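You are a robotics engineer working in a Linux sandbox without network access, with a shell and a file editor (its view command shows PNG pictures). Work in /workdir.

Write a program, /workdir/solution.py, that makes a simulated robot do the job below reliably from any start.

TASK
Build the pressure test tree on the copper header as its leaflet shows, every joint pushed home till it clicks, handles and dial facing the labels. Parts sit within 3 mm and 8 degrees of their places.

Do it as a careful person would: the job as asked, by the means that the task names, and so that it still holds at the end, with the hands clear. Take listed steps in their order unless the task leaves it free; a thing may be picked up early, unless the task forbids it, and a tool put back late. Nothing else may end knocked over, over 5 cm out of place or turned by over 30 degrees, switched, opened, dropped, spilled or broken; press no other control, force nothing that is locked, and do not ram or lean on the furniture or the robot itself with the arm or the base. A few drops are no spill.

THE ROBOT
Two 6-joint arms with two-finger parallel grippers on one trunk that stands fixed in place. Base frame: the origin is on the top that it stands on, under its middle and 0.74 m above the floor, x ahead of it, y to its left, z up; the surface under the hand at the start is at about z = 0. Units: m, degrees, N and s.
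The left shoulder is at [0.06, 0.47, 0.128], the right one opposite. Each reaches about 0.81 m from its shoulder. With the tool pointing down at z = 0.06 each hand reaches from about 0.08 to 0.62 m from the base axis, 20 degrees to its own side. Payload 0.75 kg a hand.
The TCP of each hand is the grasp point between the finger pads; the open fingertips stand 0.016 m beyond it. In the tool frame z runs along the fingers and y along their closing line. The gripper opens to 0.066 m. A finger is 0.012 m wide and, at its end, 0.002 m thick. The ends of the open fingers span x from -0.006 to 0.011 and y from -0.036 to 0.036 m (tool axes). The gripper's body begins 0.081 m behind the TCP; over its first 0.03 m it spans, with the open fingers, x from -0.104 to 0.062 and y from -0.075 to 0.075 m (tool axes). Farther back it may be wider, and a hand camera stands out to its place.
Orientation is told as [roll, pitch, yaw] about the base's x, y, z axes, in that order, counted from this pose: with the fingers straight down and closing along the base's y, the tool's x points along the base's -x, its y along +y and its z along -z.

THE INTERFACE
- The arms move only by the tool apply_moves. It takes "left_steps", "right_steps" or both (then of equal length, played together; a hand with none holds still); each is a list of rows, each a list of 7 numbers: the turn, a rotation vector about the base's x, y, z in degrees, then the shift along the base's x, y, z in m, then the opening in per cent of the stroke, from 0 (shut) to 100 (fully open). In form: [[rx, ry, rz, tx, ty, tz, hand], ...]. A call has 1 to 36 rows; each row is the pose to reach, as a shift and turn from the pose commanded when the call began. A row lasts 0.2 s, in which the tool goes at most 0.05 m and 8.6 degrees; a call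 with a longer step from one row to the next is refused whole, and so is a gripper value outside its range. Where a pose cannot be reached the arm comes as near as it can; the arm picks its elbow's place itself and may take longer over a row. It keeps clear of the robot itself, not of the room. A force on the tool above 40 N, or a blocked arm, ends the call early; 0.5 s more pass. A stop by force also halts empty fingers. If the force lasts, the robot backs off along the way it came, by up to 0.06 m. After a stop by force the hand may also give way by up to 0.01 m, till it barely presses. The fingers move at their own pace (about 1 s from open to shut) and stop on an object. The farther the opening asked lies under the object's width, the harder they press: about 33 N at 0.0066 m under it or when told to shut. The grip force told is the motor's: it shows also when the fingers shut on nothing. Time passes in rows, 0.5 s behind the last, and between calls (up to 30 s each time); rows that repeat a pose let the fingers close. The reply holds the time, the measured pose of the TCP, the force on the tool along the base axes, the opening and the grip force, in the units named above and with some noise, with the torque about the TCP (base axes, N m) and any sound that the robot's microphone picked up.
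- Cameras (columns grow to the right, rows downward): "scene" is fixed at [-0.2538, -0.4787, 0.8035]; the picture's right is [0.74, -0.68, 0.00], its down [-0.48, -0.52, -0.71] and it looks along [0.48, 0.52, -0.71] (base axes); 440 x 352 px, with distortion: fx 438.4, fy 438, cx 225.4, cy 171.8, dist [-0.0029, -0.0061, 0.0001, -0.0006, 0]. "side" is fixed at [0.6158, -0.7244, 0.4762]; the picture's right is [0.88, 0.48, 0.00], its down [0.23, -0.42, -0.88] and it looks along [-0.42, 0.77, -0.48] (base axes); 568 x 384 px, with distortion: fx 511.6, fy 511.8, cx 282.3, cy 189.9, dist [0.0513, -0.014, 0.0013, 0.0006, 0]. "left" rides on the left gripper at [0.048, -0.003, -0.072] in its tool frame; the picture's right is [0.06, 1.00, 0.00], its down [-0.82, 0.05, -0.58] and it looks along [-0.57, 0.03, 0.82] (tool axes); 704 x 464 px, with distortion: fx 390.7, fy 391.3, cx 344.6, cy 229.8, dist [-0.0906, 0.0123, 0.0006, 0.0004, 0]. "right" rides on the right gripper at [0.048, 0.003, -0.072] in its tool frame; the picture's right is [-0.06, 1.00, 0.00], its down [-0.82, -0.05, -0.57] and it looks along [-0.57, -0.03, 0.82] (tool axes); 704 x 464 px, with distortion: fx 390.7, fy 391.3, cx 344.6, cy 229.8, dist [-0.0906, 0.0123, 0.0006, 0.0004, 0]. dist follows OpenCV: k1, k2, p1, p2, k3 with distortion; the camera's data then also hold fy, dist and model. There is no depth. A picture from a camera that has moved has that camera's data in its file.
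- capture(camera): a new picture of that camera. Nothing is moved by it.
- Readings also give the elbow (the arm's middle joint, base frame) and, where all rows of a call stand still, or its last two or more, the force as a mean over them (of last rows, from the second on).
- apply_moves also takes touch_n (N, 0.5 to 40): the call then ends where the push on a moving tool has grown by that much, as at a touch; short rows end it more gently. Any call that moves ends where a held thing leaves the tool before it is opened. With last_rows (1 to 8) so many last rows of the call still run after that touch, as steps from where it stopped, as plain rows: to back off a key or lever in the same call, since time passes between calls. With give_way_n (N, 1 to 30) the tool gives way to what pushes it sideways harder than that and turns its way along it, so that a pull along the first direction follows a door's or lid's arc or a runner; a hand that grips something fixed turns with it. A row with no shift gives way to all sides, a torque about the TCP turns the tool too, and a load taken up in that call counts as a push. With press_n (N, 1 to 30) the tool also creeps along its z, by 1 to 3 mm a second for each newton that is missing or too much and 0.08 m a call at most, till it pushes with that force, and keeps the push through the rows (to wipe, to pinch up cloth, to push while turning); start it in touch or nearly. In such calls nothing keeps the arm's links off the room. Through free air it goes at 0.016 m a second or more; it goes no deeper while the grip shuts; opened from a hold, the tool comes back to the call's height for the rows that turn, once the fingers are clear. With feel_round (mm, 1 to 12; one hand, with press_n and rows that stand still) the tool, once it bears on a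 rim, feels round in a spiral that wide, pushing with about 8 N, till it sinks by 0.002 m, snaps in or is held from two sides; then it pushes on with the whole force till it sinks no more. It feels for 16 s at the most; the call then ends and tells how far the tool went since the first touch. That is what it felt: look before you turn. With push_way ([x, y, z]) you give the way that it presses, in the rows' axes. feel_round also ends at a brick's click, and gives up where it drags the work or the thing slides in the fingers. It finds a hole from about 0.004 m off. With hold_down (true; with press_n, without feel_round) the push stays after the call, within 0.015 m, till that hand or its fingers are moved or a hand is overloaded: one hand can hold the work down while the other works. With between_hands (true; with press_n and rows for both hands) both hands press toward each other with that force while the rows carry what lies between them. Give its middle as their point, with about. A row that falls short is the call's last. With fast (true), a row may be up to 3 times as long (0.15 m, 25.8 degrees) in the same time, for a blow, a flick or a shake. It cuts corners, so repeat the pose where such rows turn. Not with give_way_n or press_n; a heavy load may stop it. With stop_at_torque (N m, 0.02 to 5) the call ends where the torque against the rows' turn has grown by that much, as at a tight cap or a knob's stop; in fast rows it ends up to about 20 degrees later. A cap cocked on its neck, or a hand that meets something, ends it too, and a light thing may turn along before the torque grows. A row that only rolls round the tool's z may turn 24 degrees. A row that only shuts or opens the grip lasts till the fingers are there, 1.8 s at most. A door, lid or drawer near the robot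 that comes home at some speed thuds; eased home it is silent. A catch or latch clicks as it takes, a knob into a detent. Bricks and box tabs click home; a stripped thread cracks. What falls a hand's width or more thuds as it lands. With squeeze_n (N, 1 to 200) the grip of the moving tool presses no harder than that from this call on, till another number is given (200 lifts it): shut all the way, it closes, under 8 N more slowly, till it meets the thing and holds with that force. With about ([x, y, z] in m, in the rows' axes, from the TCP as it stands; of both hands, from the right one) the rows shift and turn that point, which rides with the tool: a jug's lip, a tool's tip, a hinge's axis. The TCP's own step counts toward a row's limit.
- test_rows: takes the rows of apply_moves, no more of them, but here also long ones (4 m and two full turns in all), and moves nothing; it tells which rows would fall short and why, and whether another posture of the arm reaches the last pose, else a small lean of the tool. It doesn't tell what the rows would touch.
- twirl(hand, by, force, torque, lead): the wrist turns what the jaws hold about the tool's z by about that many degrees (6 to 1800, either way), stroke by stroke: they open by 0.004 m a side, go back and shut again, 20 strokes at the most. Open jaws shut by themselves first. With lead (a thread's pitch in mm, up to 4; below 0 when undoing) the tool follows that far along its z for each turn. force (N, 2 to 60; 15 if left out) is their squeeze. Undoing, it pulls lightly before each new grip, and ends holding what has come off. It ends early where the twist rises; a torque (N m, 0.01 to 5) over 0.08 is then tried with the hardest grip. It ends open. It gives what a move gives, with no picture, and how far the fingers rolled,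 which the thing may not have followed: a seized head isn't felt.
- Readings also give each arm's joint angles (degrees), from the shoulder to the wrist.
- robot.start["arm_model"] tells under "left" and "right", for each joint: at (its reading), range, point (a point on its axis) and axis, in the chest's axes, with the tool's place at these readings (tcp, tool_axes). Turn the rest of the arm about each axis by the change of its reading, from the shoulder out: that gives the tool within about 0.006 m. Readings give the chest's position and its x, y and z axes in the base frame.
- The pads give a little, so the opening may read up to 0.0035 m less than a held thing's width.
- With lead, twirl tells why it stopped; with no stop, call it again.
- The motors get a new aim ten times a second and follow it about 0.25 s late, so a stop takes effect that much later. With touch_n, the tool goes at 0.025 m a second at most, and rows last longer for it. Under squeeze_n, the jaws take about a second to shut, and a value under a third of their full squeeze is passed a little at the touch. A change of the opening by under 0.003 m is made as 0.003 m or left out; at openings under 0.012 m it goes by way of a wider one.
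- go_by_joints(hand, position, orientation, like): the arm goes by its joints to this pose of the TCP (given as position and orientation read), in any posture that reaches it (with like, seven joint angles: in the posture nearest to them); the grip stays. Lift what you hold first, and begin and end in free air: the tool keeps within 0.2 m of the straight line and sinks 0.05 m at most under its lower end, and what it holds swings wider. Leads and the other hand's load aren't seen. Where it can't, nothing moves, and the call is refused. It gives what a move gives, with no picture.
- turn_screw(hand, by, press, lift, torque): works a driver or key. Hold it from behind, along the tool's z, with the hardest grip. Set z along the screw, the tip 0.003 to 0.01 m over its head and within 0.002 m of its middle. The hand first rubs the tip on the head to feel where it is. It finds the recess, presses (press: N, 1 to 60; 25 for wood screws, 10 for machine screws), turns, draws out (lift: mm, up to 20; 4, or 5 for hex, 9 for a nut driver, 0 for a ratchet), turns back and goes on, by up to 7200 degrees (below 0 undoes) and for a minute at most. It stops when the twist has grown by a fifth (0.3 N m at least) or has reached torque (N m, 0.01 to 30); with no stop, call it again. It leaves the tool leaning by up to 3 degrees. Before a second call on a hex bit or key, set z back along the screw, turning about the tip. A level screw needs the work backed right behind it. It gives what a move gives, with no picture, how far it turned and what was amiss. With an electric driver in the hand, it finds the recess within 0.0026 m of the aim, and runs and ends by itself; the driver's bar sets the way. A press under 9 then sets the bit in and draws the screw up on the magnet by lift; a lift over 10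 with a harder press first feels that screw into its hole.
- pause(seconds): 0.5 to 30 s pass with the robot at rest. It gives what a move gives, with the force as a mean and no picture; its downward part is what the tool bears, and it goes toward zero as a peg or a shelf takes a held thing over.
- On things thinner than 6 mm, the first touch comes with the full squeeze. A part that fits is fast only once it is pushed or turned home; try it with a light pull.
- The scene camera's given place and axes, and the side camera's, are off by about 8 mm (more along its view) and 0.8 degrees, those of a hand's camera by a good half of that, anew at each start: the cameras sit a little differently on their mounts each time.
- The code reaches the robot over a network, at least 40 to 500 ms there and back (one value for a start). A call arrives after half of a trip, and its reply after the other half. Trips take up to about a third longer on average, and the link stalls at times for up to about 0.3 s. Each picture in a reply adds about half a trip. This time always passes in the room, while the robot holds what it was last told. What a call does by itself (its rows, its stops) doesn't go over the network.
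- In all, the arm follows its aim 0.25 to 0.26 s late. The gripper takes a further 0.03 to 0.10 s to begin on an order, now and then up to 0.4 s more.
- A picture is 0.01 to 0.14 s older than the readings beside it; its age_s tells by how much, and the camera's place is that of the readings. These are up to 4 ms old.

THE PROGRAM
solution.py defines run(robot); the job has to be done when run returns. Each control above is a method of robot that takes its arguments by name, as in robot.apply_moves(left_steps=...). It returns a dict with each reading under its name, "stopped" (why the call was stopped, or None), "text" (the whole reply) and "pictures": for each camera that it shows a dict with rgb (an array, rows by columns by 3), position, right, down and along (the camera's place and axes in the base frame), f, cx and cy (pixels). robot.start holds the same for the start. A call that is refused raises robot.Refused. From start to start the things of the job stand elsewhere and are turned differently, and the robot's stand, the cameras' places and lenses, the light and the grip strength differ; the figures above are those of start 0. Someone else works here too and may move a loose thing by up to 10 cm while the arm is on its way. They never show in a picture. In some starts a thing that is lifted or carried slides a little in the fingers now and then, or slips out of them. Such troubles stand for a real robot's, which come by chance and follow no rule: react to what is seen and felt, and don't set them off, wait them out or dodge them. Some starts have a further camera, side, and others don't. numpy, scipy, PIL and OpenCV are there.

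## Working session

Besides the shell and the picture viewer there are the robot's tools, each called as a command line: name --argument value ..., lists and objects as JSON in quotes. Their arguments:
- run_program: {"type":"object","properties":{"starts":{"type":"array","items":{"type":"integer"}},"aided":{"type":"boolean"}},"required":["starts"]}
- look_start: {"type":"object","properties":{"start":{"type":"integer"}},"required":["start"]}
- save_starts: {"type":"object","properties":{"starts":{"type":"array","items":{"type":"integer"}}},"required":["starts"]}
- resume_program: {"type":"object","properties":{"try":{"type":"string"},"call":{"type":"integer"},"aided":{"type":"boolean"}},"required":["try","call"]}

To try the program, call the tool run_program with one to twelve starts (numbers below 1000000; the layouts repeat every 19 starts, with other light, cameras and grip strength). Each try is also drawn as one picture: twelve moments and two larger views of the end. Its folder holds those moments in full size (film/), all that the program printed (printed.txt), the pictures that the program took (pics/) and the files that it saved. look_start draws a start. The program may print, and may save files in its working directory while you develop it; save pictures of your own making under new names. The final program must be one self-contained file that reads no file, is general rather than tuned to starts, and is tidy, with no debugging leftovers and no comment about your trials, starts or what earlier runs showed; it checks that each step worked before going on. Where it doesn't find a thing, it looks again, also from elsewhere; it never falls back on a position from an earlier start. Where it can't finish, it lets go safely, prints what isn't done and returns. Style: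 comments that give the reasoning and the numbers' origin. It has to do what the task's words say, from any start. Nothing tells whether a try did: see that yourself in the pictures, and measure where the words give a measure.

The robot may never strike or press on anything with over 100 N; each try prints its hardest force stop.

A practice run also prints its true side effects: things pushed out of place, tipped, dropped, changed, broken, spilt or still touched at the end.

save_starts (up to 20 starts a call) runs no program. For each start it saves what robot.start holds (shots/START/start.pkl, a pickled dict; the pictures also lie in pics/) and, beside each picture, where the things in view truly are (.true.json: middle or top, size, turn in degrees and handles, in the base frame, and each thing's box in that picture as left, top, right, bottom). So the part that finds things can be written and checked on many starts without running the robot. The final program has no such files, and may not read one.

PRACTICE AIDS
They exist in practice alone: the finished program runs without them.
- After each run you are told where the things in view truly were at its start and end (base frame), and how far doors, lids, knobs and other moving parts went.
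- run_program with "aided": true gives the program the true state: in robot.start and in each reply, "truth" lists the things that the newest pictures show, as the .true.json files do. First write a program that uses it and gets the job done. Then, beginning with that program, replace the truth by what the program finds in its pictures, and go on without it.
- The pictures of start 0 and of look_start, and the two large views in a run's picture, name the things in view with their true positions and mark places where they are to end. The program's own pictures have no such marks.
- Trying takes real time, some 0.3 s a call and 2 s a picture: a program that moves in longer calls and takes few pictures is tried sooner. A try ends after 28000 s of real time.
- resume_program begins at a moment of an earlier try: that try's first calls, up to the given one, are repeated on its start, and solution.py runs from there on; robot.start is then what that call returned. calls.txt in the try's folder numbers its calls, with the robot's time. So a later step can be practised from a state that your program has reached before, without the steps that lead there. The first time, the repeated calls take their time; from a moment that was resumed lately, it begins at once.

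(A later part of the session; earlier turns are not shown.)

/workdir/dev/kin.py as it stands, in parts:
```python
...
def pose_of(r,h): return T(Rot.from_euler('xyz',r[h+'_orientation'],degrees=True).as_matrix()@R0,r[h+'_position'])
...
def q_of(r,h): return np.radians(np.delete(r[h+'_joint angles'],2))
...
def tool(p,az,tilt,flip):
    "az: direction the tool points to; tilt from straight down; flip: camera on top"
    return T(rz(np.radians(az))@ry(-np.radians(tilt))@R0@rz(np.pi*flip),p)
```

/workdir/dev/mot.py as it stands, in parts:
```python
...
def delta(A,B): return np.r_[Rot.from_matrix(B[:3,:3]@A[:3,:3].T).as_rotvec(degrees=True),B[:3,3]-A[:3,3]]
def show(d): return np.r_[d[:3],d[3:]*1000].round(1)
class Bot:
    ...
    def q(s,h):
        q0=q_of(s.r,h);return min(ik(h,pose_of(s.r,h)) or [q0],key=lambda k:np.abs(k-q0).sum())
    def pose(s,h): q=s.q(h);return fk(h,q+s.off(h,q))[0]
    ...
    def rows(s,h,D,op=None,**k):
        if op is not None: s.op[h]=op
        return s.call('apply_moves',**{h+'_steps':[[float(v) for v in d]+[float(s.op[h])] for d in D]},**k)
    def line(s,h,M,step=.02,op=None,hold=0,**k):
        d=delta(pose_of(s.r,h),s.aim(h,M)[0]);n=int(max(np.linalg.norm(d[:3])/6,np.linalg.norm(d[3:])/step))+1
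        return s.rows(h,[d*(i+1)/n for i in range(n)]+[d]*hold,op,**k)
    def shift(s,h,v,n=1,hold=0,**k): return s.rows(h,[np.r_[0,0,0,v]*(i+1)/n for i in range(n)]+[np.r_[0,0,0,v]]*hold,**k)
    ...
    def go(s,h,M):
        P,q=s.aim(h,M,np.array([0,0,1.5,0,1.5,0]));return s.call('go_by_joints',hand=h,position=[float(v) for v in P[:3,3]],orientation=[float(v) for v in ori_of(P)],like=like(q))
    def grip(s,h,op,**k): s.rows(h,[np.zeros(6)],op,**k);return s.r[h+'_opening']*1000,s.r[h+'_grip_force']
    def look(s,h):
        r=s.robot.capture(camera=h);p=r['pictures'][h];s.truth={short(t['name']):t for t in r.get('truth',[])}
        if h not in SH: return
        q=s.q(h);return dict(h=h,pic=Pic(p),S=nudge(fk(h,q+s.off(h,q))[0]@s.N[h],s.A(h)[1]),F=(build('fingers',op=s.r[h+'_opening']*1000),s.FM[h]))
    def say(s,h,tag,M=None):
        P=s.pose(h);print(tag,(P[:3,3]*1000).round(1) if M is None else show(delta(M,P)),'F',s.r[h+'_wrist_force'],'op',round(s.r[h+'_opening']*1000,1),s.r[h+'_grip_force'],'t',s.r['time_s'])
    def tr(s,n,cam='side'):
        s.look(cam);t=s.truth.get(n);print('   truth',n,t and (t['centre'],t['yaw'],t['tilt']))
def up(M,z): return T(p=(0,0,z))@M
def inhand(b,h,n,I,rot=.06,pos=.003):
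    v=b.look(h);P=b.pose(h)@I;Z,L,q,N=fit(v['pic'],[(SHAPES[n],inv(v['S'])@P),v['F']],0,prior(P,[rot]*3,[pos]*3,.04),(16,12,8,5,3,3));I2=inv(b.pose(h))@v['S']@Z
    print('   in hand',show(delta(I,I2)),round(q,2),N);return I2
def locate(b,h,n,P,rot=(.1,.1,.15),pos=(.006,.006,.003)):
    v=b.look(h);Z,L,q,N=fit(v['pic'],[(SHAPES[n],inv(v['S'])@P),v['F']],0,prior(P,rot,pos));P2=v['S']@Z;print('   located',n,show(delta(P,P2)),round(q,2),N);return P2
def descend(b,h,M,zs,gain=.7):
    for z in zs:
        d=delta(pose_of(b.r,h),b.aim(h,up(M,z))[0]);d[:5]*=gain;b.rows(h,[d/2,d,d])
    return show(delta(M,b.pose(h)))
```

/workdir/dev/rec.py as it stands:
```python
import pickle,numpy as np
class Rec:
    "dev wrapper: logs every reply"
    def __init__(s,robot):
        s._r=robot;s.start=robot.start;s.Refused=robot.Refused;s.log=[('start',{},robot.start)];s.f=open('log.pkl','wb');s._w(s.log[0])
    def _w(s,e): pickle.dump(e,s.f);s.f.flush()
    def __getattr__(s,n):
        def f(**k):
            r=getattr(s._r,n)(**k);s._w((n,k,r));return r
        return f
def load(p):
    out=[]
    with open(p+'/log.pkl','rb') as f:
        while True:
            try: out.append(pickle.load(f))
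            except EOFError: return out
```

run_program --starts '[0]' --aided true

```text
start 0: the program ran to its end; ended at 146 s after 92 calls; force stops 1, the hardest at 43 N; side effects: none; picture: runs/012_start0/film.png
truly, at the start (base frame, m): red riser pipe middle [0.29, -0.192, 0.036], turned -90.0 degrees; red push-fit valve middle [0.185, 0.131, 0.017], turned 128.0 degrees; hammer arrestor middle [0.436, -0.226, 0.013], turned -33.0 degrees; blue riser pipe middle [0.22, -0.192, 0.036], turned -90.0 degrees; blue push-fit valve middle [0.146, 0.156, 0.017], turned 13.0 degrees; test gauge middle [0.09, -0.117, 0.011], turned 146.0 degrees; white riser pipe middle [0.36, -0.192, 0.036], turned -90.0 degrees; white push-fit valve middle [0.124, -0.061, 0.021], turned -158.0 degrees; air fill nipple middle [0.394, -0.055, 0.011], turned 58.0 degrees; pressure test tree leaflet middle [0.566, 0.058, 0.133], turned -88.0 degrees; shower trim plate middle [0.285, -0.48, 0.017], turned -90.0 degrees; shower lever middle [0.43, -0.488, 0.018], turned 180.0 degrees
truly, at the end (base frame, m): red riser pipe middle [0.29, -0.192, 0.036], turned -90.0 degrees; red push-fit valve middle [0.185, 0.131, 0.017], turned 128.0 degrees; hammer arrestor middle [0.436, -0.226, 0.013], turned -33.0 degrees; blue riser pipe middle [0.22, -0.192, 0.036], turned -90.0 degrees; blue push-fit valve middle [0.146, 0.156, 0.017], turned 13.0 degrees; test gauge middle [0.09, -0.117, 0.011], turned 146.0 degrees; white riser pipe middle [0.3, -0.085, 0.085], turned -77.0 degrees; white push-fit valve middle [0.124, -0.061, 0.021], turned -158.0 degrees; air fill nipple middle [0.394, -0.055, 0.011], turned 58.0 degrees; pressure test tree leaflet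 middle [0.566, 0.058, 0.133], turned -88.0 degrees; shower trim plate middle [0.285, -0.48, 0.017], turned -90.0 degrees
, 1.9] op 14.5 33.1 t 56.8
  push [ 0.6 -0.6 -0.  -1.8 -0.3 -1.7] F [2.9, 1.7, 4.8] op 14.5 33.1 t 58.2
  push [ 0.7 -0.7 -0.  -2.  -1.  -5.1] F [3.1, 3.8, 0.9] op 14.5 33.4 t 59.8
   in hand [ 0.1 -3.1 -0.  -2.9 -0.1  0. ] 0.71 91
try 0 -4.5 [-0.1 -0.  -0.   0.2 -0.3  2.9]
  push [-0.1 -0.  -0.  -0.  -5.1  0.5] F [-0.7, 0.2, 9.3] op 14.5 33.5 t 69.3
  push [ 0.3 -0.2 -0.   0.2 -4.8  0.5] F [-1.0, -1.3, 14.4] op 14.5 32.9 t 70.8
  push [ 0.7 -0.5 -0.1  1.1 -3.7  0.4] F [-1.2, -0.8, 17.4] op 14.5 32.8 t 72.2
  push [ 1.1 -0.8 -0.1  1.2 -3.6  0.4] F [-2.1, -2.0, 19.3] op 14.5 33.2 t 73.8
   in hand [ 0.5  2.1  0.1  2.1 -0.4 -0.4] 0.69 104
feel [-0.1  0.   0.   0.8 -0.3  0.9]
  > time_s: 99.3 | right joints allow a turn about the tool's z of: [160.0, -180.0] | the right tool went since the first touch: [-0.0058, -0.0018, -0.004]
felt [ 1.  -1.  -0.7 -2.4 -0.  -3. ] F [2.7, -0.8, 11.1] op 14.5 33.1 t 99.3
   truth white pipe ([0.299, -0.085, 0.103], -97.0, 1)
   truth white pipe ([0.3, -0.085, 0.085], -106.0, 0)
   truth white pipe ([0.3, -0.085, 0.085], -107.0, 0)
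press [ 0.2 -0.2 -0.1  0.5 -1.   4.8]
  push None [ 0.2 -0.2 -0.2  0.2 -1.4  1.7] F [1.4, 2.7, 0.7] op 0.0 22.4 t 113.8
  push None [ 0.5 -0.3 -0.1  0.6 -1.1 -0.3] F [1.6, 2.4, 5.7] op 0.0 22.7 t 115.3
  push None [ 1.  -0.7 -0.1  0.8 -0.7 -0.2] F [1.2, 2.3, 8.8] op 0.0 22.9 t 116.7
  push None [ 1.3 -0.9 -0.1  1.1 -0.1 -0.5] F [1.6, 1.3, 12.2] op 0.0 23.1 t 118.2
  push None [ 1.8 -1.3 -0.1  1.4  0.3 -0.5] F [0.8, 0.0, 14.7] op 0.0 22.8 t 119.7
  push None [ 2.1 -1.5 -0.1  1.3  0.1 -0.4] F [-0.1, -1.6, 17.3] op 0.0 22.3 t 121.1
  push None [ 2.3 -1.6 -0.1  1.3  0.  -0.5] F [-3.8, -5.5, 24.7] op 0.0 22.5 t 122.5
  push None [ 2.5 -1.8 -0.1  1.4 -0.1 -0.5] F [-3.6, -7.3, 28.7] op 0.0 22.9 t 124.0
  push None [ 2.9 -2.1 -0.1  1.6 -0.2 -0.4] F [-3.1, -8.2, 33.7] op 0.0 22.8 t 125.5
  > time_s: 127.0 | right joints allow a turn about the tool's z of: [160.0, -180.0] | stops so far: 1, the hardest at 43 N | stopped in row 3 (right hand): the force on the tool passed its limit at 43 N (the readings are from after the stop); the commanded pose is now the measured one
  push None [ 3.  -2.3 -0.   1.9 -0.7  0.1] F [-0.6, -1.3, 1.0] op 0.3 0.8 t 127.0
   truth white pipe ([0.299, -0.085, 0.085], -106.0, 2)
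   truth white pipe ([0.3, -0.085, 0.085], -108.0, 0)
turned [-0.   0.4 29.7 -0.3 -2.2 -2.2] F [-1.2, -1.3, 4.5] op 14.2 32.9 t 141.6
[-0.2, 0.02, 0.02]
   truth white pipe ([0.3, -0.085, 0.084], -77.0, 0)
```

```bash
cd /workdir; head -32 $(ls -d runs/* | tail -1)/printed.txt
```

```text
   located white pipe [-0.  -0.  -0.   0.3  0.4 -0.8] 0.66 77
   in hand [ 0.4 -4.2 -0.  -3.9  1.1  0.2] 0.67 100
try 1.5 0 [-0.1  0.3 -0.2  0.6  0.3  1.3]
  push [-0.   0.4 -0.2  1.9 -0.2 -0.9] F [-0.1, 0.8, 3.8] op 14.5 32.7 t 27.2
  push [ 0.2  0.3 -0.2  1.8 -0.3 -1. ] F [-0.4, -2.0, 13.9] op 14.5 32.8 t 28.6
  push [ 0.5  0.  -0.2  1.8 -0.2 -1.1] F [-1.8, -2.3, 17.4] op 14.5 33.0 t 30.1
  push [ 0.9 -0.2 -0.2  2.4  0.8 -1. ] F [-2.1, -2.5, 18.9] op 14.5 33.1 t 31.5
   in hand [-0.4  1.5 -0.   1.4  0.4 -0. ] 0.66 103
try 0 2.5 [ 0.1 -0.   0.1  0.4  0.2  4.1]
  push [ 0.1 -0.   0.1 -0.1  2.1 -0.3] F [2.4, 3.0, 0.5] op 14.5 33.3 t 41.2
  push [ 0.4 -0.1  0.1  0.1  2.5 -0.3] F [0.0, 1.3, 4.6] op 14.5 32.9 t 42.6
  push [ 0.8 -0.3  0.1 -0.1  2.2 -0.3] F [1.0, 0.3, 7.6] op 14.5 33.3 t 44.1
  push [ 1.1 -0.6  0.1 -0.3  1.8 -0.4] F [-0.4, -0.7, 10.4] op 14.5 32.5 t 45.5
   in hand [-0.1  0.2 -0.   0.3  0.  -0.2] 0.71 104
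try -3.5 0 [-0.1  0.   0.1 -0.7 -0.6  2.2]
  push [ 0.1 -0.2  0.1 -4.   0.   1.2] F [2.1, 2.7, 1.0] op 14.5 33.4 t 55.2
  push [ 0.4 -0.3  0.1 -3.  -0.1 -0.4] F [3.6, 2.0, 1.9] op 14.5 33.1 t 56.8
  push [ 0.6 -0.6 -0.  -1.8 -0.3 -1.7] F [2.9, 1.7, 4.8] op 14.5 33.1 t 58.2
  push [ 0.7 -0.7 -0.  -2.  -1.  -5.1] F [3.1, 3.8, 0.9] op 14.5 33.4 t 59.8
   in hand [ 0.1 -3.1 -0.  -2.9 -0.1  0. ] 0.71 91
try 0 -4.5 [-0.1 -0.  -0.   0.2 -0.3  2.9]
  push [-0.1 -0.  -0.  -0.  -5.1  0.5] F [-0.7, 0.2, 9.3] op 14.5 33.5 t 69.3
  push [ 0.3 -0.2 -0.   0.2 -4.8  0.5] F [-1.0, -1.3, 14.4] op 14.5 32.9 t 70.8
  push [ 0.7 -0.5 -0.1  1.1 -3.7  0.4] F [-1.2, -0.8, 17.4] op 14.5 32.8 t 72.2
  push [ 1.1 -0.8 -0.1  1.2 -3.6  0.4] F [-2.1, -2.0, 19.3] op 14.5 33.2 t 73.8
   in hand [ 0.5  2.1  0.1  2.1 -0.4 -0.4] 0.69 104
feel [-0.1  0.   0.   0.8 -0.3  0.9]
  > time_s: 99.3 | right joints allow a turn about the tool's z of: [160.0, -180.0] | the right tool went since the first touch: [-0.0058, -0.0018, -0.004]
felt [ 1.  -1.  -0.7 -2.4 -0.  -3. ] F [2.7, -0.8, 11.1] op 14.5 33.1 t 99.3
   truth white pipe ([0.299, -0.085, 0.103], -97.0, 1)
   truth white pipe ([0.3, -0.085, 0.085], -106.0, 0)
   truth white pipe ([0.3, -0.085, 0.085], -107.0, 0)
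```

```bash
cd /workdir; cat > solution.py <<'E'
import sys; sys.path.insert(0,'/workdir/dev')
from mot import *
def run(robot):
    b=Bot(robot,'005_start0');h='right';n='white pipe'
    S=T(p=b.H[:3]@[0,-.085,.0671,1]);b.grip(h,50)
    G=tool(S[:3,3]+[0,0,.045],75,0,0);descend(b,h,G,[.03,.012,.005,0]);b.grip(h,0)
    b.rows(h,[[0,0,-4.3*i,0,0,0] for i in range(1,4)]);b.grip(h,50);b.line(h,up(b.pose(h),.07),.01);b.tr(n);b.grip(h,0)
    Tg=tool(S[:3,3]+[0,0,.054+.016],62,0,0)@T(p=(-.004,0,0));print('press',descend(b,h,Tg,[.015,.01,.006,.003]));b.look(h)
    for i in range(11):
        b.shift(h,[0,0,-.004],2,1);b.say(h,'  push '+str(b.r.get('heard')),Tg)
        if b.r.get('heard') or b.r['stopped']: break
    b.tr(n);b.look(h);b.shift(h,[0,0,.06],6);b.tr(n);b.grip(h,50)
    G=tool(S[:3,3]+[0,0,.05],62,0,0);descend(b,h,G,[.03,.012,.005,0]);b.grip(h,0)
    b.rows(h,[[0,0,5*i,0,0,0] for i in range(1,7)]);b.say(h,'turned',G);print(b.r['right_wrist_torque']);b.tr(n)
    for i in range(9):
        b.shift(h,[0,0,-.004],2,1);b.say(h,'  push '+str(b.r.get('heard')),G)
        if b.r.get('heard') or b.r['stopped']: break
    b.tr(n)
E
```

```text
(no output)
```

resume_program --try "012_start0" --call 92 --aided true

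```text
start 0: the program crashed; ended at 147 s after 2 calls; force stops 1, the hardest at 43 N; side effects: none; picture: runs/013_start0/film.png
truly, at the start (base frame, m): red riser pipe middle [0.29, -0.192, 0.036], turned -90.0 degrees; red push-fit valve middle [0.185, 0.131, 0.017], turned 128.0 degrees; hammer arrestor middle [0.436, -0.226, 0.013], turned -33.0 degrees; blue riser pipe middle [0.22, -0.192, 0.036], turned -90.0 degrees; blue push-fit valve middle [0.146, 0.156, 0.017], turned 13.0 degrees; test gauge middle [0.09, -0.117, 0.011], turned 146.0 degrees; white riser pipe middle [0.36, -0.192, 0.036], turned -90.0 degrees; white push-fit valve middle [0.124, -0.061, 0.021], turned -158.0 degrees; air fill nipple middle [0.394, -0.055, 0.011], turned 58.0 degrees; pressure test tree leaflet middle [0.566, 0.058, 0.133], turned -88.0 degrees; shower trim plate middle [0.285, -0.48, 0.017], turned -90.0 degrees; shower lever middle [0.43, -0.488, 0.018], turned 180.0 degrees
truly, at the end (base frame, m): red riser pipe middle [0.29, -0.192, 0.036], turned -90.0 degrees; red push-fit valve middle [0.185, 0.131, 0.017], turned 128.0 degrees; hammer arrestor middle [0.436, -0.226, 0.013], turned -33.0 degrees; blue riser pipe middle [0.22, -0.192, 0.036], turned -90.0 degrees; blue push-fit valve middle [0.146, 0.156, 0.017], turned 13.0 degrees; test gauge middle [0.09, -0.117, 0.011], turned 146.0 degrees; white riser pipe middle [0.3, -0.085, 0.085], turned -77.0 degrees; white push-fit valve middle [0.124, -0.061, 0.021], turned -158.0 degrees; air fill nipple middle [0.394, -0.055, 0.011], turned 58.0 degrees; pressure test tree leaflet middle [0.566, 0.058, 0.133], turned -88.0 degrees; shower trim plate middle [0.285, -0.48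, 0.017], turned -90.0 degrees
Traceback (most recent call last):
  File "solution.py", line 6, in run
    G=tool(S[:3,3]+[0,0,.045],75,0,0);descend(b,h,G,[.03,.012,.005,0]);b.grip(h,0)
                                      ~~~~~~~^^^^^^^^^^^^^^^^^^^^^^^^^
  File "/workdir/dev/mot.py", line 56, in descend
    d=delta(pose_of(b.r,h),b.aim(h,up(M,z))[0]);d[:5]*=gain;b.rows(h,[d/2,d,d])
                                                            ~~~~~~^^^^^^^^^^^^^
  File "/workdir/dev/mot.py", line 25, in rows
    return s.call('apply_moves',**{h+'_steps':[[float(v) for v in d]+[float(s.op[h])] for d in D]},**k)
           ~~~~~~^^^^^^^^^^^^^^^^^^^^^^^^^^^^^^^^^^^^^^^^^^^^^^^^^^^^^^^^^^^^^^^^^^^^^^^^^^^^^^^^^^^^^^
  File "/workdir/dev/mot.py", line 20, in call
    r=getattr(s.robot,n)(**k);s.r=r
  File "/workdir/dev/rec.py", line 9, in f
    r=getattr(s._r,n)(**k);s._w((n,k,r));return r
Refused: row 1 steps farther than a row can; nothing moved
```

```bash
cd /workdir; sed -i 's/d\[:5\]\*=gain;b.rows(h,\[d\/2,d,d\])/d[:5]*=gain if np.linalg.norm(d[:3])<3 and np.linalg.norm(d[3:5])<.006 else 1;n=int(max(np.linalg.norm(d[:3])\/6,np.linalg.norm(d[3:])\/.02))+2;b.rows(h,[d*(i+1)\/n for i in range(n)]+[d])/' dev/mot.py
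```

```text
(no output)
```

resume_program --try "012_start0" --call 92 --aided true

```text
start 0: the program ran to its end; ended at 210 s after 46 calls; force stops 1, the hardest at 43 N; side effects: tt riser return is still touched; picture: runs/014_start0/film.png
truly, at the start (base frame, m): red riser pipe middle [0.29, -0.192, 0.036], turned -90.0 degrees; red push-fit valve middle [0.185, 0.131, 0.017], turned 128.0 degrees; hammer arrestor middle [0.436, -0.226, 0.013], turned -33.0 degrees; blue riser pipe middle [0.22, -0.192, 0.036], turned -90.0 degrees; blue push-fit valve middle [0.146, 0.156, 0.017], turned 13.0 degrees; test gauge middle [0.09, -0.117, 0.011], turned 146.0 degrees; white riser pipe middle [0.36, -0.192, 0.036], turned -90.0 degrees; white push-fit valve middle [0.124, -0.061, 0.021], turned -158.0 degrees; air fill nipple middle [0.394, -0.055, 0.011], turned 58.0 degrees; pressure test tree leaflet middle [0.566, 0.058, 0.133], turned -88.0 degrees; shower trim plate middle [0.285, -0.48, 0.017], turned -90.0 degrees; shower lever middle [0.43, -0.488, 0.018], turned 180.0 degrees
truly, at the end (base frame, m): red riser pipe middle [0.29, -0.192, 0.036], turned -90.0 degrees; red push-fit valve middle [0.185, 0.131, 0.017], turned 128.0 degrees; hammer arrestor middle [0.436, -0.226, 0.013], turned -33.0 degrees; blue riser pipe middle [0.22, -0.192, 0.036], turned -90.0 degrees; blue push-fit valve middle [0.146, 0.156, 0.017], turned 13.0 degrees; test gauge middle [0.09, -0.117, 0.011], turned 146.0 degrees; white riser pipe middle [0.3, -0.085, 0.083], turned -89.0 degrees; white push-fit valve middle [0.124, -0.061, 0.021], turned -158.0 degrees; air fill nipple middle [0.394, -0.055, 0.011], turned 58.0 degrees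; pressure test tree leaflet middle [0.566, 0.058, 0.133], turned -88.0 degrees; shower trim plate middle [0.285, -0.48, 0.017], turned -90.0 degrees
   truth white pipe ([0.3, -0.085, 0.085], -89.0, 0)
press [ 0.3 -0.2  0.  -0.9 -0.7  2.1]
  push None [ 0.3 -0.2  0.  -0.6 -0.4 -0.5] F [-0.1, 1.6, 8.7] op 0.0 23.9 t 170.2
  push None [ 0.7 -0.4  0.   0.1  0.9 -0.6] F [-0.2, 0.7, 11.6] op 0.0 23.7 t 171.6
  push None [ 1.3 -0.8  0.   0.3  1.2 -0.6] F [-0.2, 0.4, 14.9] op 0.0 23.2 t 173.1
  push None [ 1.5 -1.   0.   0.2  1.2 -0.6] F [-1.5, -1.5, 19.3] op 0.0 24.3 t 174.6
  push None [ 1.7 -1.1 -0.1  0.   1.3 -0.6] F [-3.4, -4.1, 24.0] op 0.0 23.9 t 176.0
  push None [ 1.9 -1.2 -0.1 -0.2  1.3 -0.5] F [-3.5, -5.2, 27.8] op 0.0 23.8 t 177.4
  push None [ 2.2 -1.3 -0.1 -0.6  1.6 -0.5] F [-6.3, -8.1, 33.3] op 0.0 23.9 t 178.9
  > time_s: 180.4 | right joints allow a turn about the tool's z of: [180.0, -160.0] | heard: snap | stops so far: 2, the hardest at 43 N | stopped in row 3 (right hand): the force on the tool passed its limit at 43 N (the readings are from after the stop); the commanded pose is now the measured one
  push snap [ 2.  -1.5 -0.2  0.1 -0.7 -1.3] F [-0.9, -1.9, -0.9] op 0.0 0.1 t 180.4
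   truth white pipe ([0.3, -0.085, 0.083], -89.0, 0)
   truth white pipe ([0.3, -0.085, 0.083], -89.0, 0)
turned [ 0.8 -0.  28.5 -0.1  1.4 -1.1] F [0.0, 3.0, 8.1] op 14.5 33.7 t 195.8
[-0.07, 0.03, -0.23]
   truth white pipe ([0.3, -0.085, 0.083], -89.0, 0)
  push None [ 1.1 -0.3 29.3 -0.2  1.4 -1.2] F [-1.3, 1.1, 11.6] op 14.5 32.9 t 197.7
  push None [ 1.1 -0.5 29.6 -0.2  1.4 -1.2] F [-0.4, -0.9, 15.1] op 14.5 33.4 t 199.1
  push None [ 1.3 -0.6 29.8 -0.1  1.5 -1.2] F [-2.8, -4.5, 17.5] op 14.5 32.8 t 200.6
  push None [ 1.7 -1.  29.9 -0.2  1.5 -1.3] F [-3.7, -6.3, 23.2] op 14.5 32.6 t 202.0
  push None [ 1.9 -1.1 30.1 -0.1  1.7 -1.4] F [-5.4, -8.4, 28.8] op 14.5 33.1 t 203.5
  push None [ 2.  -1.4 30.2 -0.2  2.1 -2.4] F [-6.3, -9.8, 31.1] op 14.5 33.2 t 205.0
  push None [ 2.3 -1.6 30.3 -0.2  2.7 -4.8] F [-5.9, -8.5, 32.4] op 14.5 33.0 t 206.4
  push None [ 2.5 -1.7 30.3 -0.3  3.4 -6.7] F [-6.4, -9.5, 33.6] op 14.5 33.3 t 207.9
  push None [ 2.7 -2.  30.3 -0.4  3.9 -9.1] F [-6.8, -8.7, 33.7] op 14.5 33.1 t 209.3
   truth white pipe ([0.3, -0.085, 0.083], -89.0, 0)
```

```bash
cd /workdir
cat > tmp/t8.py <<'E'
import sys; sys.path.insert(0,'dev')
from mot import *
from rec import load
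def Jac(h,q):
    M=fk(h,q)[0];return np.array([(lambda d:np.r_[np.radians(d[:3]),d[3:]])(delta(M,fk(h,q+1e-6*e)[0]))/1e-6 for e in np.eye(6)]).T
h='right';D=[]
for run in ('010_start0','012_start0'):
    C=None
    for n,k,r in load('runs/'+run):
        if n=='go_by_joints' and k['hand']==h: C=T(Rot.from_euler('xyz',k['orientation'],degrees=True).as_matrix()@R0,k['position'])
        elif n=='apply_moves' and C is not None:
            d=np.array(k[h+'_steps'][-1]);C=T(rv(np.radians(d[:3]))@C[:3,:3],C[:3,3]+d[3:6])
            if r['stopped'] or 'press_n' in k: C=pose_of(r,h) if r['stopped'] else None;continue
            q0=q_of(r,h);f=lambda M:min(ik(h,M),key=lambda k:np.abs(k-q0).sum());q=f(pose_of(r,h))
            tau=Jac(h,q).T@np.r_[r[h+'_wrist_torque'],r[h+'_wrist_force']];D.append(np.r_[np.degrees(q-f(C)),tau,r[h+'_wrist_force']])
            if run[:3]=='010': print(D[-1])
D=np.array(D)
for j in range(6):
    p=np.polyfit(D[:,j],D[:,6+j],1);print(j,'k Nm/rad',p[0]*57.3,'off',p[1],'res',np.std(D[:,6+j]-np.polyval(p,D[:,j])),'range',D[:,j].min(),D[:,j].max())
E
python tmp/t8.py
```

```text
[-0.23  0.26  0.23  0.19  0.02 -0.02  0.05 -0.63 -0.6   0.03 -0.05 -0.01  0.4   0.5   1.7 ]
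[-0.38  0.29 -0.02 -0.06  0.2  -0.06  0.07 -0.45 -0.24  0.05  0.09  0.02 -0.2   0.1   1.3 ]
[-0.2   0.39  0.14 -0.26 -0.09  0.14  0.07 -0.59 -0.57  0.03 -0.07 -0.    0.4   0.6   1.5 ]
[-0.07  0.49  0.17 -0.01 -0.1   0.   -0.37 -0.08 -0.13 -0.21 -0.07  0.    0.8  -0.5   0.1 ]
[-0.16  0.56  0.28  0.11 -0.21 -0.25  0.19 -0.24 -0.35  0.   -0.19 -0.07  0.2   0.6   0.3 ]
[-0.19  0.59  0.47  0.21 -0.16 -0.45 -0.03  0.2   0.58 -0.04  0.25 -0.02 -1.1  -1.2  -0.4 ]
[-0.12  0.63  0.4  -0.14 -0.07 -0.22 -0.25 -0.49 -0.38 -0.17 -0.03 -0.01  0.6  -0.3   1.2 ]
[-0.12  1.71  0.88 -0.19 -0.34 -0.26 -0.04  0.52  0.25 -0.03 -0.13  0.02  0.3   0.2  -1.4 ]
[-0.08  0.1   1.25  0.04 -0.61 -0.13 -0.46  0.    0.84 -0.28  0.63 -0.03 -0.9  -3.5  -0.4 ]
[ 0.1   0.34  0.29  0.03 -0.    0.24 -0.18 -0.29 -0.04 -0.12  0.12  0.01  0.   -0.7   0.6 ]
[ 0.18  0.53 -0.05  0.04  0.32  0.1   0.07 -0.68 -0.79  0.03 -0.22  0.    0.7   1.4   1.7 ]
[ 0.2   0.45 -0.4   0.02  0.74 -0.17  0.11 -0.34 -0.26  0.08  0.02  0.02 -0.1   0.4   0.9 ]
[ 0.1   0.56 -0.41  0.03  0.73 -0.16  0.14 -0.37 -0.23  0.09  0.07  0.01 -0.2   0.3   1.  ]
[ 0.13  0.51 -0.19 -0.05  0.67 -0.02  0.26 -0.35 -0.05  0.15  0.19 -0.   -0.8  -0.2   0.9 ]
[ 0.2   0.46 -0.23  0.01  0.54 -0.06  0.08 -0.64 -0.55  0.14 -0.04  0.    0.2   0.7   1.6 ]
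[ 0.19  0.58 -0.21  0.03  0.5  -0.08 -0.22 -0.44 -0.54 -0.08 -0.14 -0.    1.    0.7   1.1 ]
[ 0.21  0.61 -0.17  0.03  0.43 -0.06  0.24 -0.3  -0.5   0.13 -0.17 -0.02  0.3   1.4   0.8 ]
[ 0.2   0.41 -0.12  0.01  0.49 -0.06 -0.02 -0.76 -0.71  0.04 -0.15  0.02  0.5   0.8   1.7 ]
[ 0.2   0.61 -0.44  0.03  0.7  -0.07 -0.19 -0.61 -0.52 -0.04 -0.04  0.02  0.7   0.4   1.5 ]
[ 0.2   0.46 -0.89  0.03  1.3  -0.06  0.09 -5.85 -2.8   0.07  0.96 -0.   -1.6  -2.2  13.6 ]
[ 0.18  0.07 -1.03  0.05  1.33 -0.08  0.01 -6.47 -2.93 -0.01  1.13 -0.01 -2.   -3.2  14.9 ]
[ 0.21 -0.41 -1.06 -0.02  1.43 -0.03  0.13 -8.58 -3.55  0.03  1.7   0.02 -3.7  -5.3  19.7 ]
[  0.21  -0.62  -1.49  -0.02   2.08  -0.03   0.1  -11.53  -4.57  -0.01   2.37   0.02  -5.3   -8.    26.3 ]
[  0.2   -1.09  -1.41  -0.     1.96  -0.04   0.3  -12.3   -4.88   0.04   2.51  -0.01  -6.    -8.4   28.1 ]
[  0.18  -1.36  -1.27   0.05   1.78  -0.07  -0.34 -12.56  -5.47  -0.2    2.11   0.    -4.    -7.8   28.5 ]
[  0.18  -1.67  -1.26  -0.     1.78  -0.06  -0.2  -12.63  -5.13  -0.13   2.39   0.04  -5.1   -8.8   28.8 ]
[  0.13  -1.83  -1.37   0.05   1.74  -0.02   0.49 -12.84  -5.18   0.16   2.46   0.    -6.4   -8.2   29.4 ]
[  0.13  -2.11  -1.27  -0.02   1.52  -0.    -0.06 -14.1   -6.    -0.12   2.38  -0.02  -5.3   -8.8   32.1 ]
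[  0.13  -2.3   -1.35  -0.07   1.5    0.01  -0.13 -13.75  -6.33  -0.15   1.94  -0.01  -4.1   -7.1   31.2 ]
0 k Nm/rad 28.32491272237848 off -0.013322934614757715 res 0.23181158449523911 range -0.38184407014604893 0.22754028522918363
1 k Nm/rad 208.2461229806069 off -3.9596745978563037 res 2.403283575183036 range -2.2976637038478955 2.1319130556746764
2 k Nm/rad 139.3204011742806 off -1.107974794447029 res 0.9165717802950478 range -1.4904684222855296 1.4135514954837765
3 k Nm/rad 0.9401223962757884 off -0.013453482644117007 res 0.11535051972273942 range -0.3078193030866139 0.2599830017048326
4 k Nm/rad 56.25229179948608 off -0.12625574498006004 res 0.5830598196787902 range -0.7529890325405386 2.079288479711874
5 k Nm/rad 1.097512660641985 off 0.0057075769416110225 res 0.020434096718438773 range -0.5064084169628104 0.3920115054673227
```

```bash
cd /workdir; cat >> dev/mot.py <<'E'
def Jac(h,q):
    M=fk(h,q)[0];return np.array([(lambda d:np.r_[np.radians(d[:3]),d[3:]])(delta(M,fk(h,q+1e-6*e)[0]))/1e-6 for e in np.eye(6)]).T
KJ=np.array([45,240,180,40,55,12.])
def press(b,h,at,top=37,step=3,lat=.6):
    P0=b.pose(h);tot=np.zeros(6);want=0;out=[]
    for i in range(22):
        F=np.array(b.r[h+'_wrist_force']);dF=np.r_[-lat*F[:2],step];J=Jac(h,b.q(h));arm=at-b.pose(h)[:3,3]
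        x=-J@(J.T@np.r_[np.cross(arm,dF),dF]/KJ);d=np.r_[np.degrees(x[:3]),x[3:]];tot+=d
        b.rows(h,[d/2,d,d]);out.append(b.r[h+'_wrist_force']+[b.r.get('heard') or ''])
        if b.r.get('heard') or b.r['stopped'] or b.r[h+'_wrist_force'][2]>top: break
    print('   press',out[::3],out[-2:],len(out),'moved',show(delta(P0,b.pose(h))),'cmd',show(tot))
    if not b.r['stopped']: b.rows(h,[-tot*(i+1)/4 for i in range(4)])
def seat(b,h,Tg):
    print('   hover',descend(b,h,Tg,[.015,.01,.006,.003]))
    b.rows(h,[np.zeros(6)]*3,press_n=6,feel_round=5,push_way=[0,0,-1]);print('   ',[l for l in b.r['text'].split('\n') if 'tool went' in l or 'heard' in l]);b.say(h,'   felt',Tg)
E
cat > solution.py <<'E'
import sys; sys.path.insert(0,'/workdir/dev')
from mot import *
def run(robot):
    b=Bot(robot,'005_start0');h='right'
    b.go('left',tool([.30,.47,.25],0,0,0))
    for n,x,y,tilt,az,az2,top in(('red pipe',.29,.085,30,40,66,True),('blue pipe',.22,0,15,40,60,False),('white pipe',.36,-.085,0,45,45,True)):
        P=T(p=(x,-.192,0));G=tool([x,-.192,.06],az,tilt,0)
        b.go(h,up(G,.09));P=locate(b,h,n,P,(.01,.01,.1))
        G[:2,3]=P[:2,3];b.grip(h,55)
        descend(b,h,G,[.03,.012,.005,0]);b.grip(h,0);I=inv(b.pose(h))@P
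        b.line(h,up(G,.12),.01);I=inhand(b,h,n,I)
        S=T(rz(np.radians(az2-az)),b.H[:3]@[0,y,.0671,1]);Tg=S@inv(I)
        b.line(h,up(Tg,.06));I=inhand(b,h,n,I);Tg=S@inv(I);seat(b,h,Tg);b.tr(n)
        if top:
            b.grip(h,50);b.line(h,up(b.pose(h),.07),.01);b.tr(n);b.grip(h,0)
            Tg=tool(S[:3,3]+[0,0,.054],az2,tilt,0)@T(p=(-.004,0,-.016));print('   hover',descend(b,h,Tg,[.015,.01,.006,.002]))
        press(b,h,S[:3,3]+[0,0,.05]);b.tr(n);b.grip(h,50);b.shift(h,[0,0,.07],5)
E
```

```text
(no output)
```

run_program --starts '[0]' --aided true

```text
start 0: the program ran to its end; ended at 194 s after 103 calls; force stops 0; side effects: none; picture: runs/015_start0/film.png
truly, at the start (base frame, m): red riser pipe middle [0.29, -0.192, 0.036], turned -90.0 degrees; red push-fit valve middle [0.185, 0.131, 0.017], turned 128.0 degrees; hammer arrestor middle [0.436, -0.226, 0.013], turned -33.0 degrees; blue riser pipe middle [0.22, -0.192, 0.036], turned -90.0 degrees; blue push-fit valve middle [0.146, 0.156, 0.017], turned 13.0 degrees; test gauge middle [0.09, -0.117, 0.011], turned 146.0 degrees; white riser pipe middle [0.36, -0.192, 0.036], turned -90.0 degrees; white push-fit valve middle [0.124, -0.061, 0.021], turned -158.0 degrees; air fill nipple middle [0.394, -0.055, 0.011], turned 58.0 degrees; pressure test tree leaflet middle [0.566, 0.058, 0.133], turned -88.0 degrees; shower trim plate middle [0.285, -0.48, 0.017], turned -90.0 degrees; shower lever middle [0.43, -0.488, 0.018], turned 180.0 degrees
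truly, at the end (base frame, m): red riser pipe middle [0.3, 0.085, 0.083], turned -56.0 degrees; red push-fit valve middle [0.185, 0.131, 0.017], turned 128.0 degrees; hammer arrestor middle [0.436, -0.226, 0.013], turned -33.0 degrees; blue riser pipe middle [0.3, 0.0, 0.083], turned -64.0 degrees; blue push-fit valve middle [0.146, 0.156, 0.017], turned 13.0 degrees; test gauge middle [0.09, -0.117, 0.011], turned 146.0 degrees; white riser pipe middle [0.3, -0.085, 0.083], turned -89.0 degrees; white push-fit valve middle [0.124, -0.061, 0.021], turned -158.0 degrees; air fill nipple middle [0.394, -0.055, 0.011], turned 58.0 degrees; pressure test tree leaflet middle [0.566, 0.058, 0.133], turned -88.0 degrees; shower trim plate middle [0.285, -0.48, 0.017], turned -90.0 degrees
   located red pipe [ 0.  -0.   0.  -0.5 -0.  -0.7] 0.99 22
   in hand [-0.2 -4.8  0.1 -5.1  1.   3. ] 0.78 117
   in hand [-0.   0.4  0.  -0.1 -0.   0.5] 0.75 115
   hover [-0.3  0.1 -0.2  0.6 -0.7 -0.8]
    ['the right tool went since the first touch: [-0.0004, -0.0017, -0.0005]']
   felt [  2.6  -1.    0.3  -0.9  -1.4 -20.5] F [-3.1, -2.6, 8.3] op 14.5 32.8 t 49.3
   truth red pipe ([0.3, 0.084, 0.084], -58.0, 2)
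   truth red pipe ([0.3, 0.085, 0.085], -57.0, 0)
   hover [ 0.6 -0.2 -0.   0.3  0.1  5.9]
   press [[1.1, 2.7, 1.2, ''], [-1.1, -0.1, 10.2, ''], [0.0, 1.4, 17.8, 'snap']] [[1.3, 2.1, 17.0, ''], [0.0, 1.4, 17.8, 'snap']] 7 moved [-0.7 -0.  -0.2  0.4 -3.1 -5.7] cmd [ -5.8   2.4  -0.3  -1.  -11.5 -48.8]
   truth red pipe ([0.3, 0.085, 0.083], -56.0, 0)
   located blue pipe [ 0.1 -0.1 -0.   0.6  1.6 -2.2] 0.92 99
   in hand [-0.4 -2.9  0.1 -2.9  0.9 -0.6] 0.88 109
   in hand [ 0.  -0.2 -0.  -0.1  0.   0. ] 0.84 109
   hover [-0.1  0.  -0.3 -0.3 -0.2  2.6]
    ['the right tool went since the first touch: [-0.0008, -0.0017, -0.0004]']
   felt [  0.7  -0.6  -0.4  -1.2  -1.1 -18.6] F [1.8, 1.6, 6.8] op 14.5 33.0 t 122.4
   truth blue pipe ([0.3, -0.001, 0.084], -64.0, 2)
   press [[1.7, 1.6, 9.5, ''], [1.7, 4.0, 19.3, '']] [[-0.1, -0.6, 21.8, ''], [1.2, 3.5, 24.7, 'snap']] 6 moved [ 0.2 -0.1 -0.1  0.   0.3 -1.4] cmd [ -3.2   1.6  -0.4   0.5  -8.2 -29.6]
   truth blue pipe ([0.3, 0.0, 0.083], -64.0, 1)
   located white pipe [-0.   0.   0.   0.3  0.5 -0.5] 0.65 40
   in hand [ 0.2 -5.  -0.  -4.   0.9  0.2] 0.71 97
   in hand [-0.1 -0.2 -0.  -0.2  0.1  0.1] 0.74 95
   hover [-0.4  0.5 -0.1  0.6 -0.2 -0.7]
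  > time_s: 165.8 | right joints allow a turn about the tool's z of: [160.0, -180.0] | the right tool went since the first touch: [0.0001, 0.0004, -0.0182] | stopped in row 3 (right hand): it sank and bears again, or is held from two sides; the commanded pose is now the measured one
    ['the right tool went since the first touch: [0.0001, 0.0004, -0.0182]']
   felt [ -0.5   1.    0.1   1.1   0.7 -19.8] F [0.8, 1.6, 4.6] op 14.5 33.2 t 165.8
   truth white pipe ([0.301, -0.085, 0.085], -91.0, 2)
   truth white pipe ([0.3, -0.085, 0.085], -89.0, 0)
   hover [ 0.6 -0.3  0.1 -0.1  0.4  6.5]
   press [[-0.6, -1.0, -0.6, ''], [1.0, -0.2, 14.1, ''], [0.3, -1.5, 25.4, 'snap']] [[1.9, 1.2, 22.0, ''], [0.3, -1.5, 25.4, 'snap']] 7 moved [-0.5  0.5  0.2 -1.8 -0.1 -8.2] cmd [ -2.7   1.8   0.   -3.   -3.4 -27. ]
   truth white pipe ([0.3, -0.085, 0.083], -89.0, 0)
```

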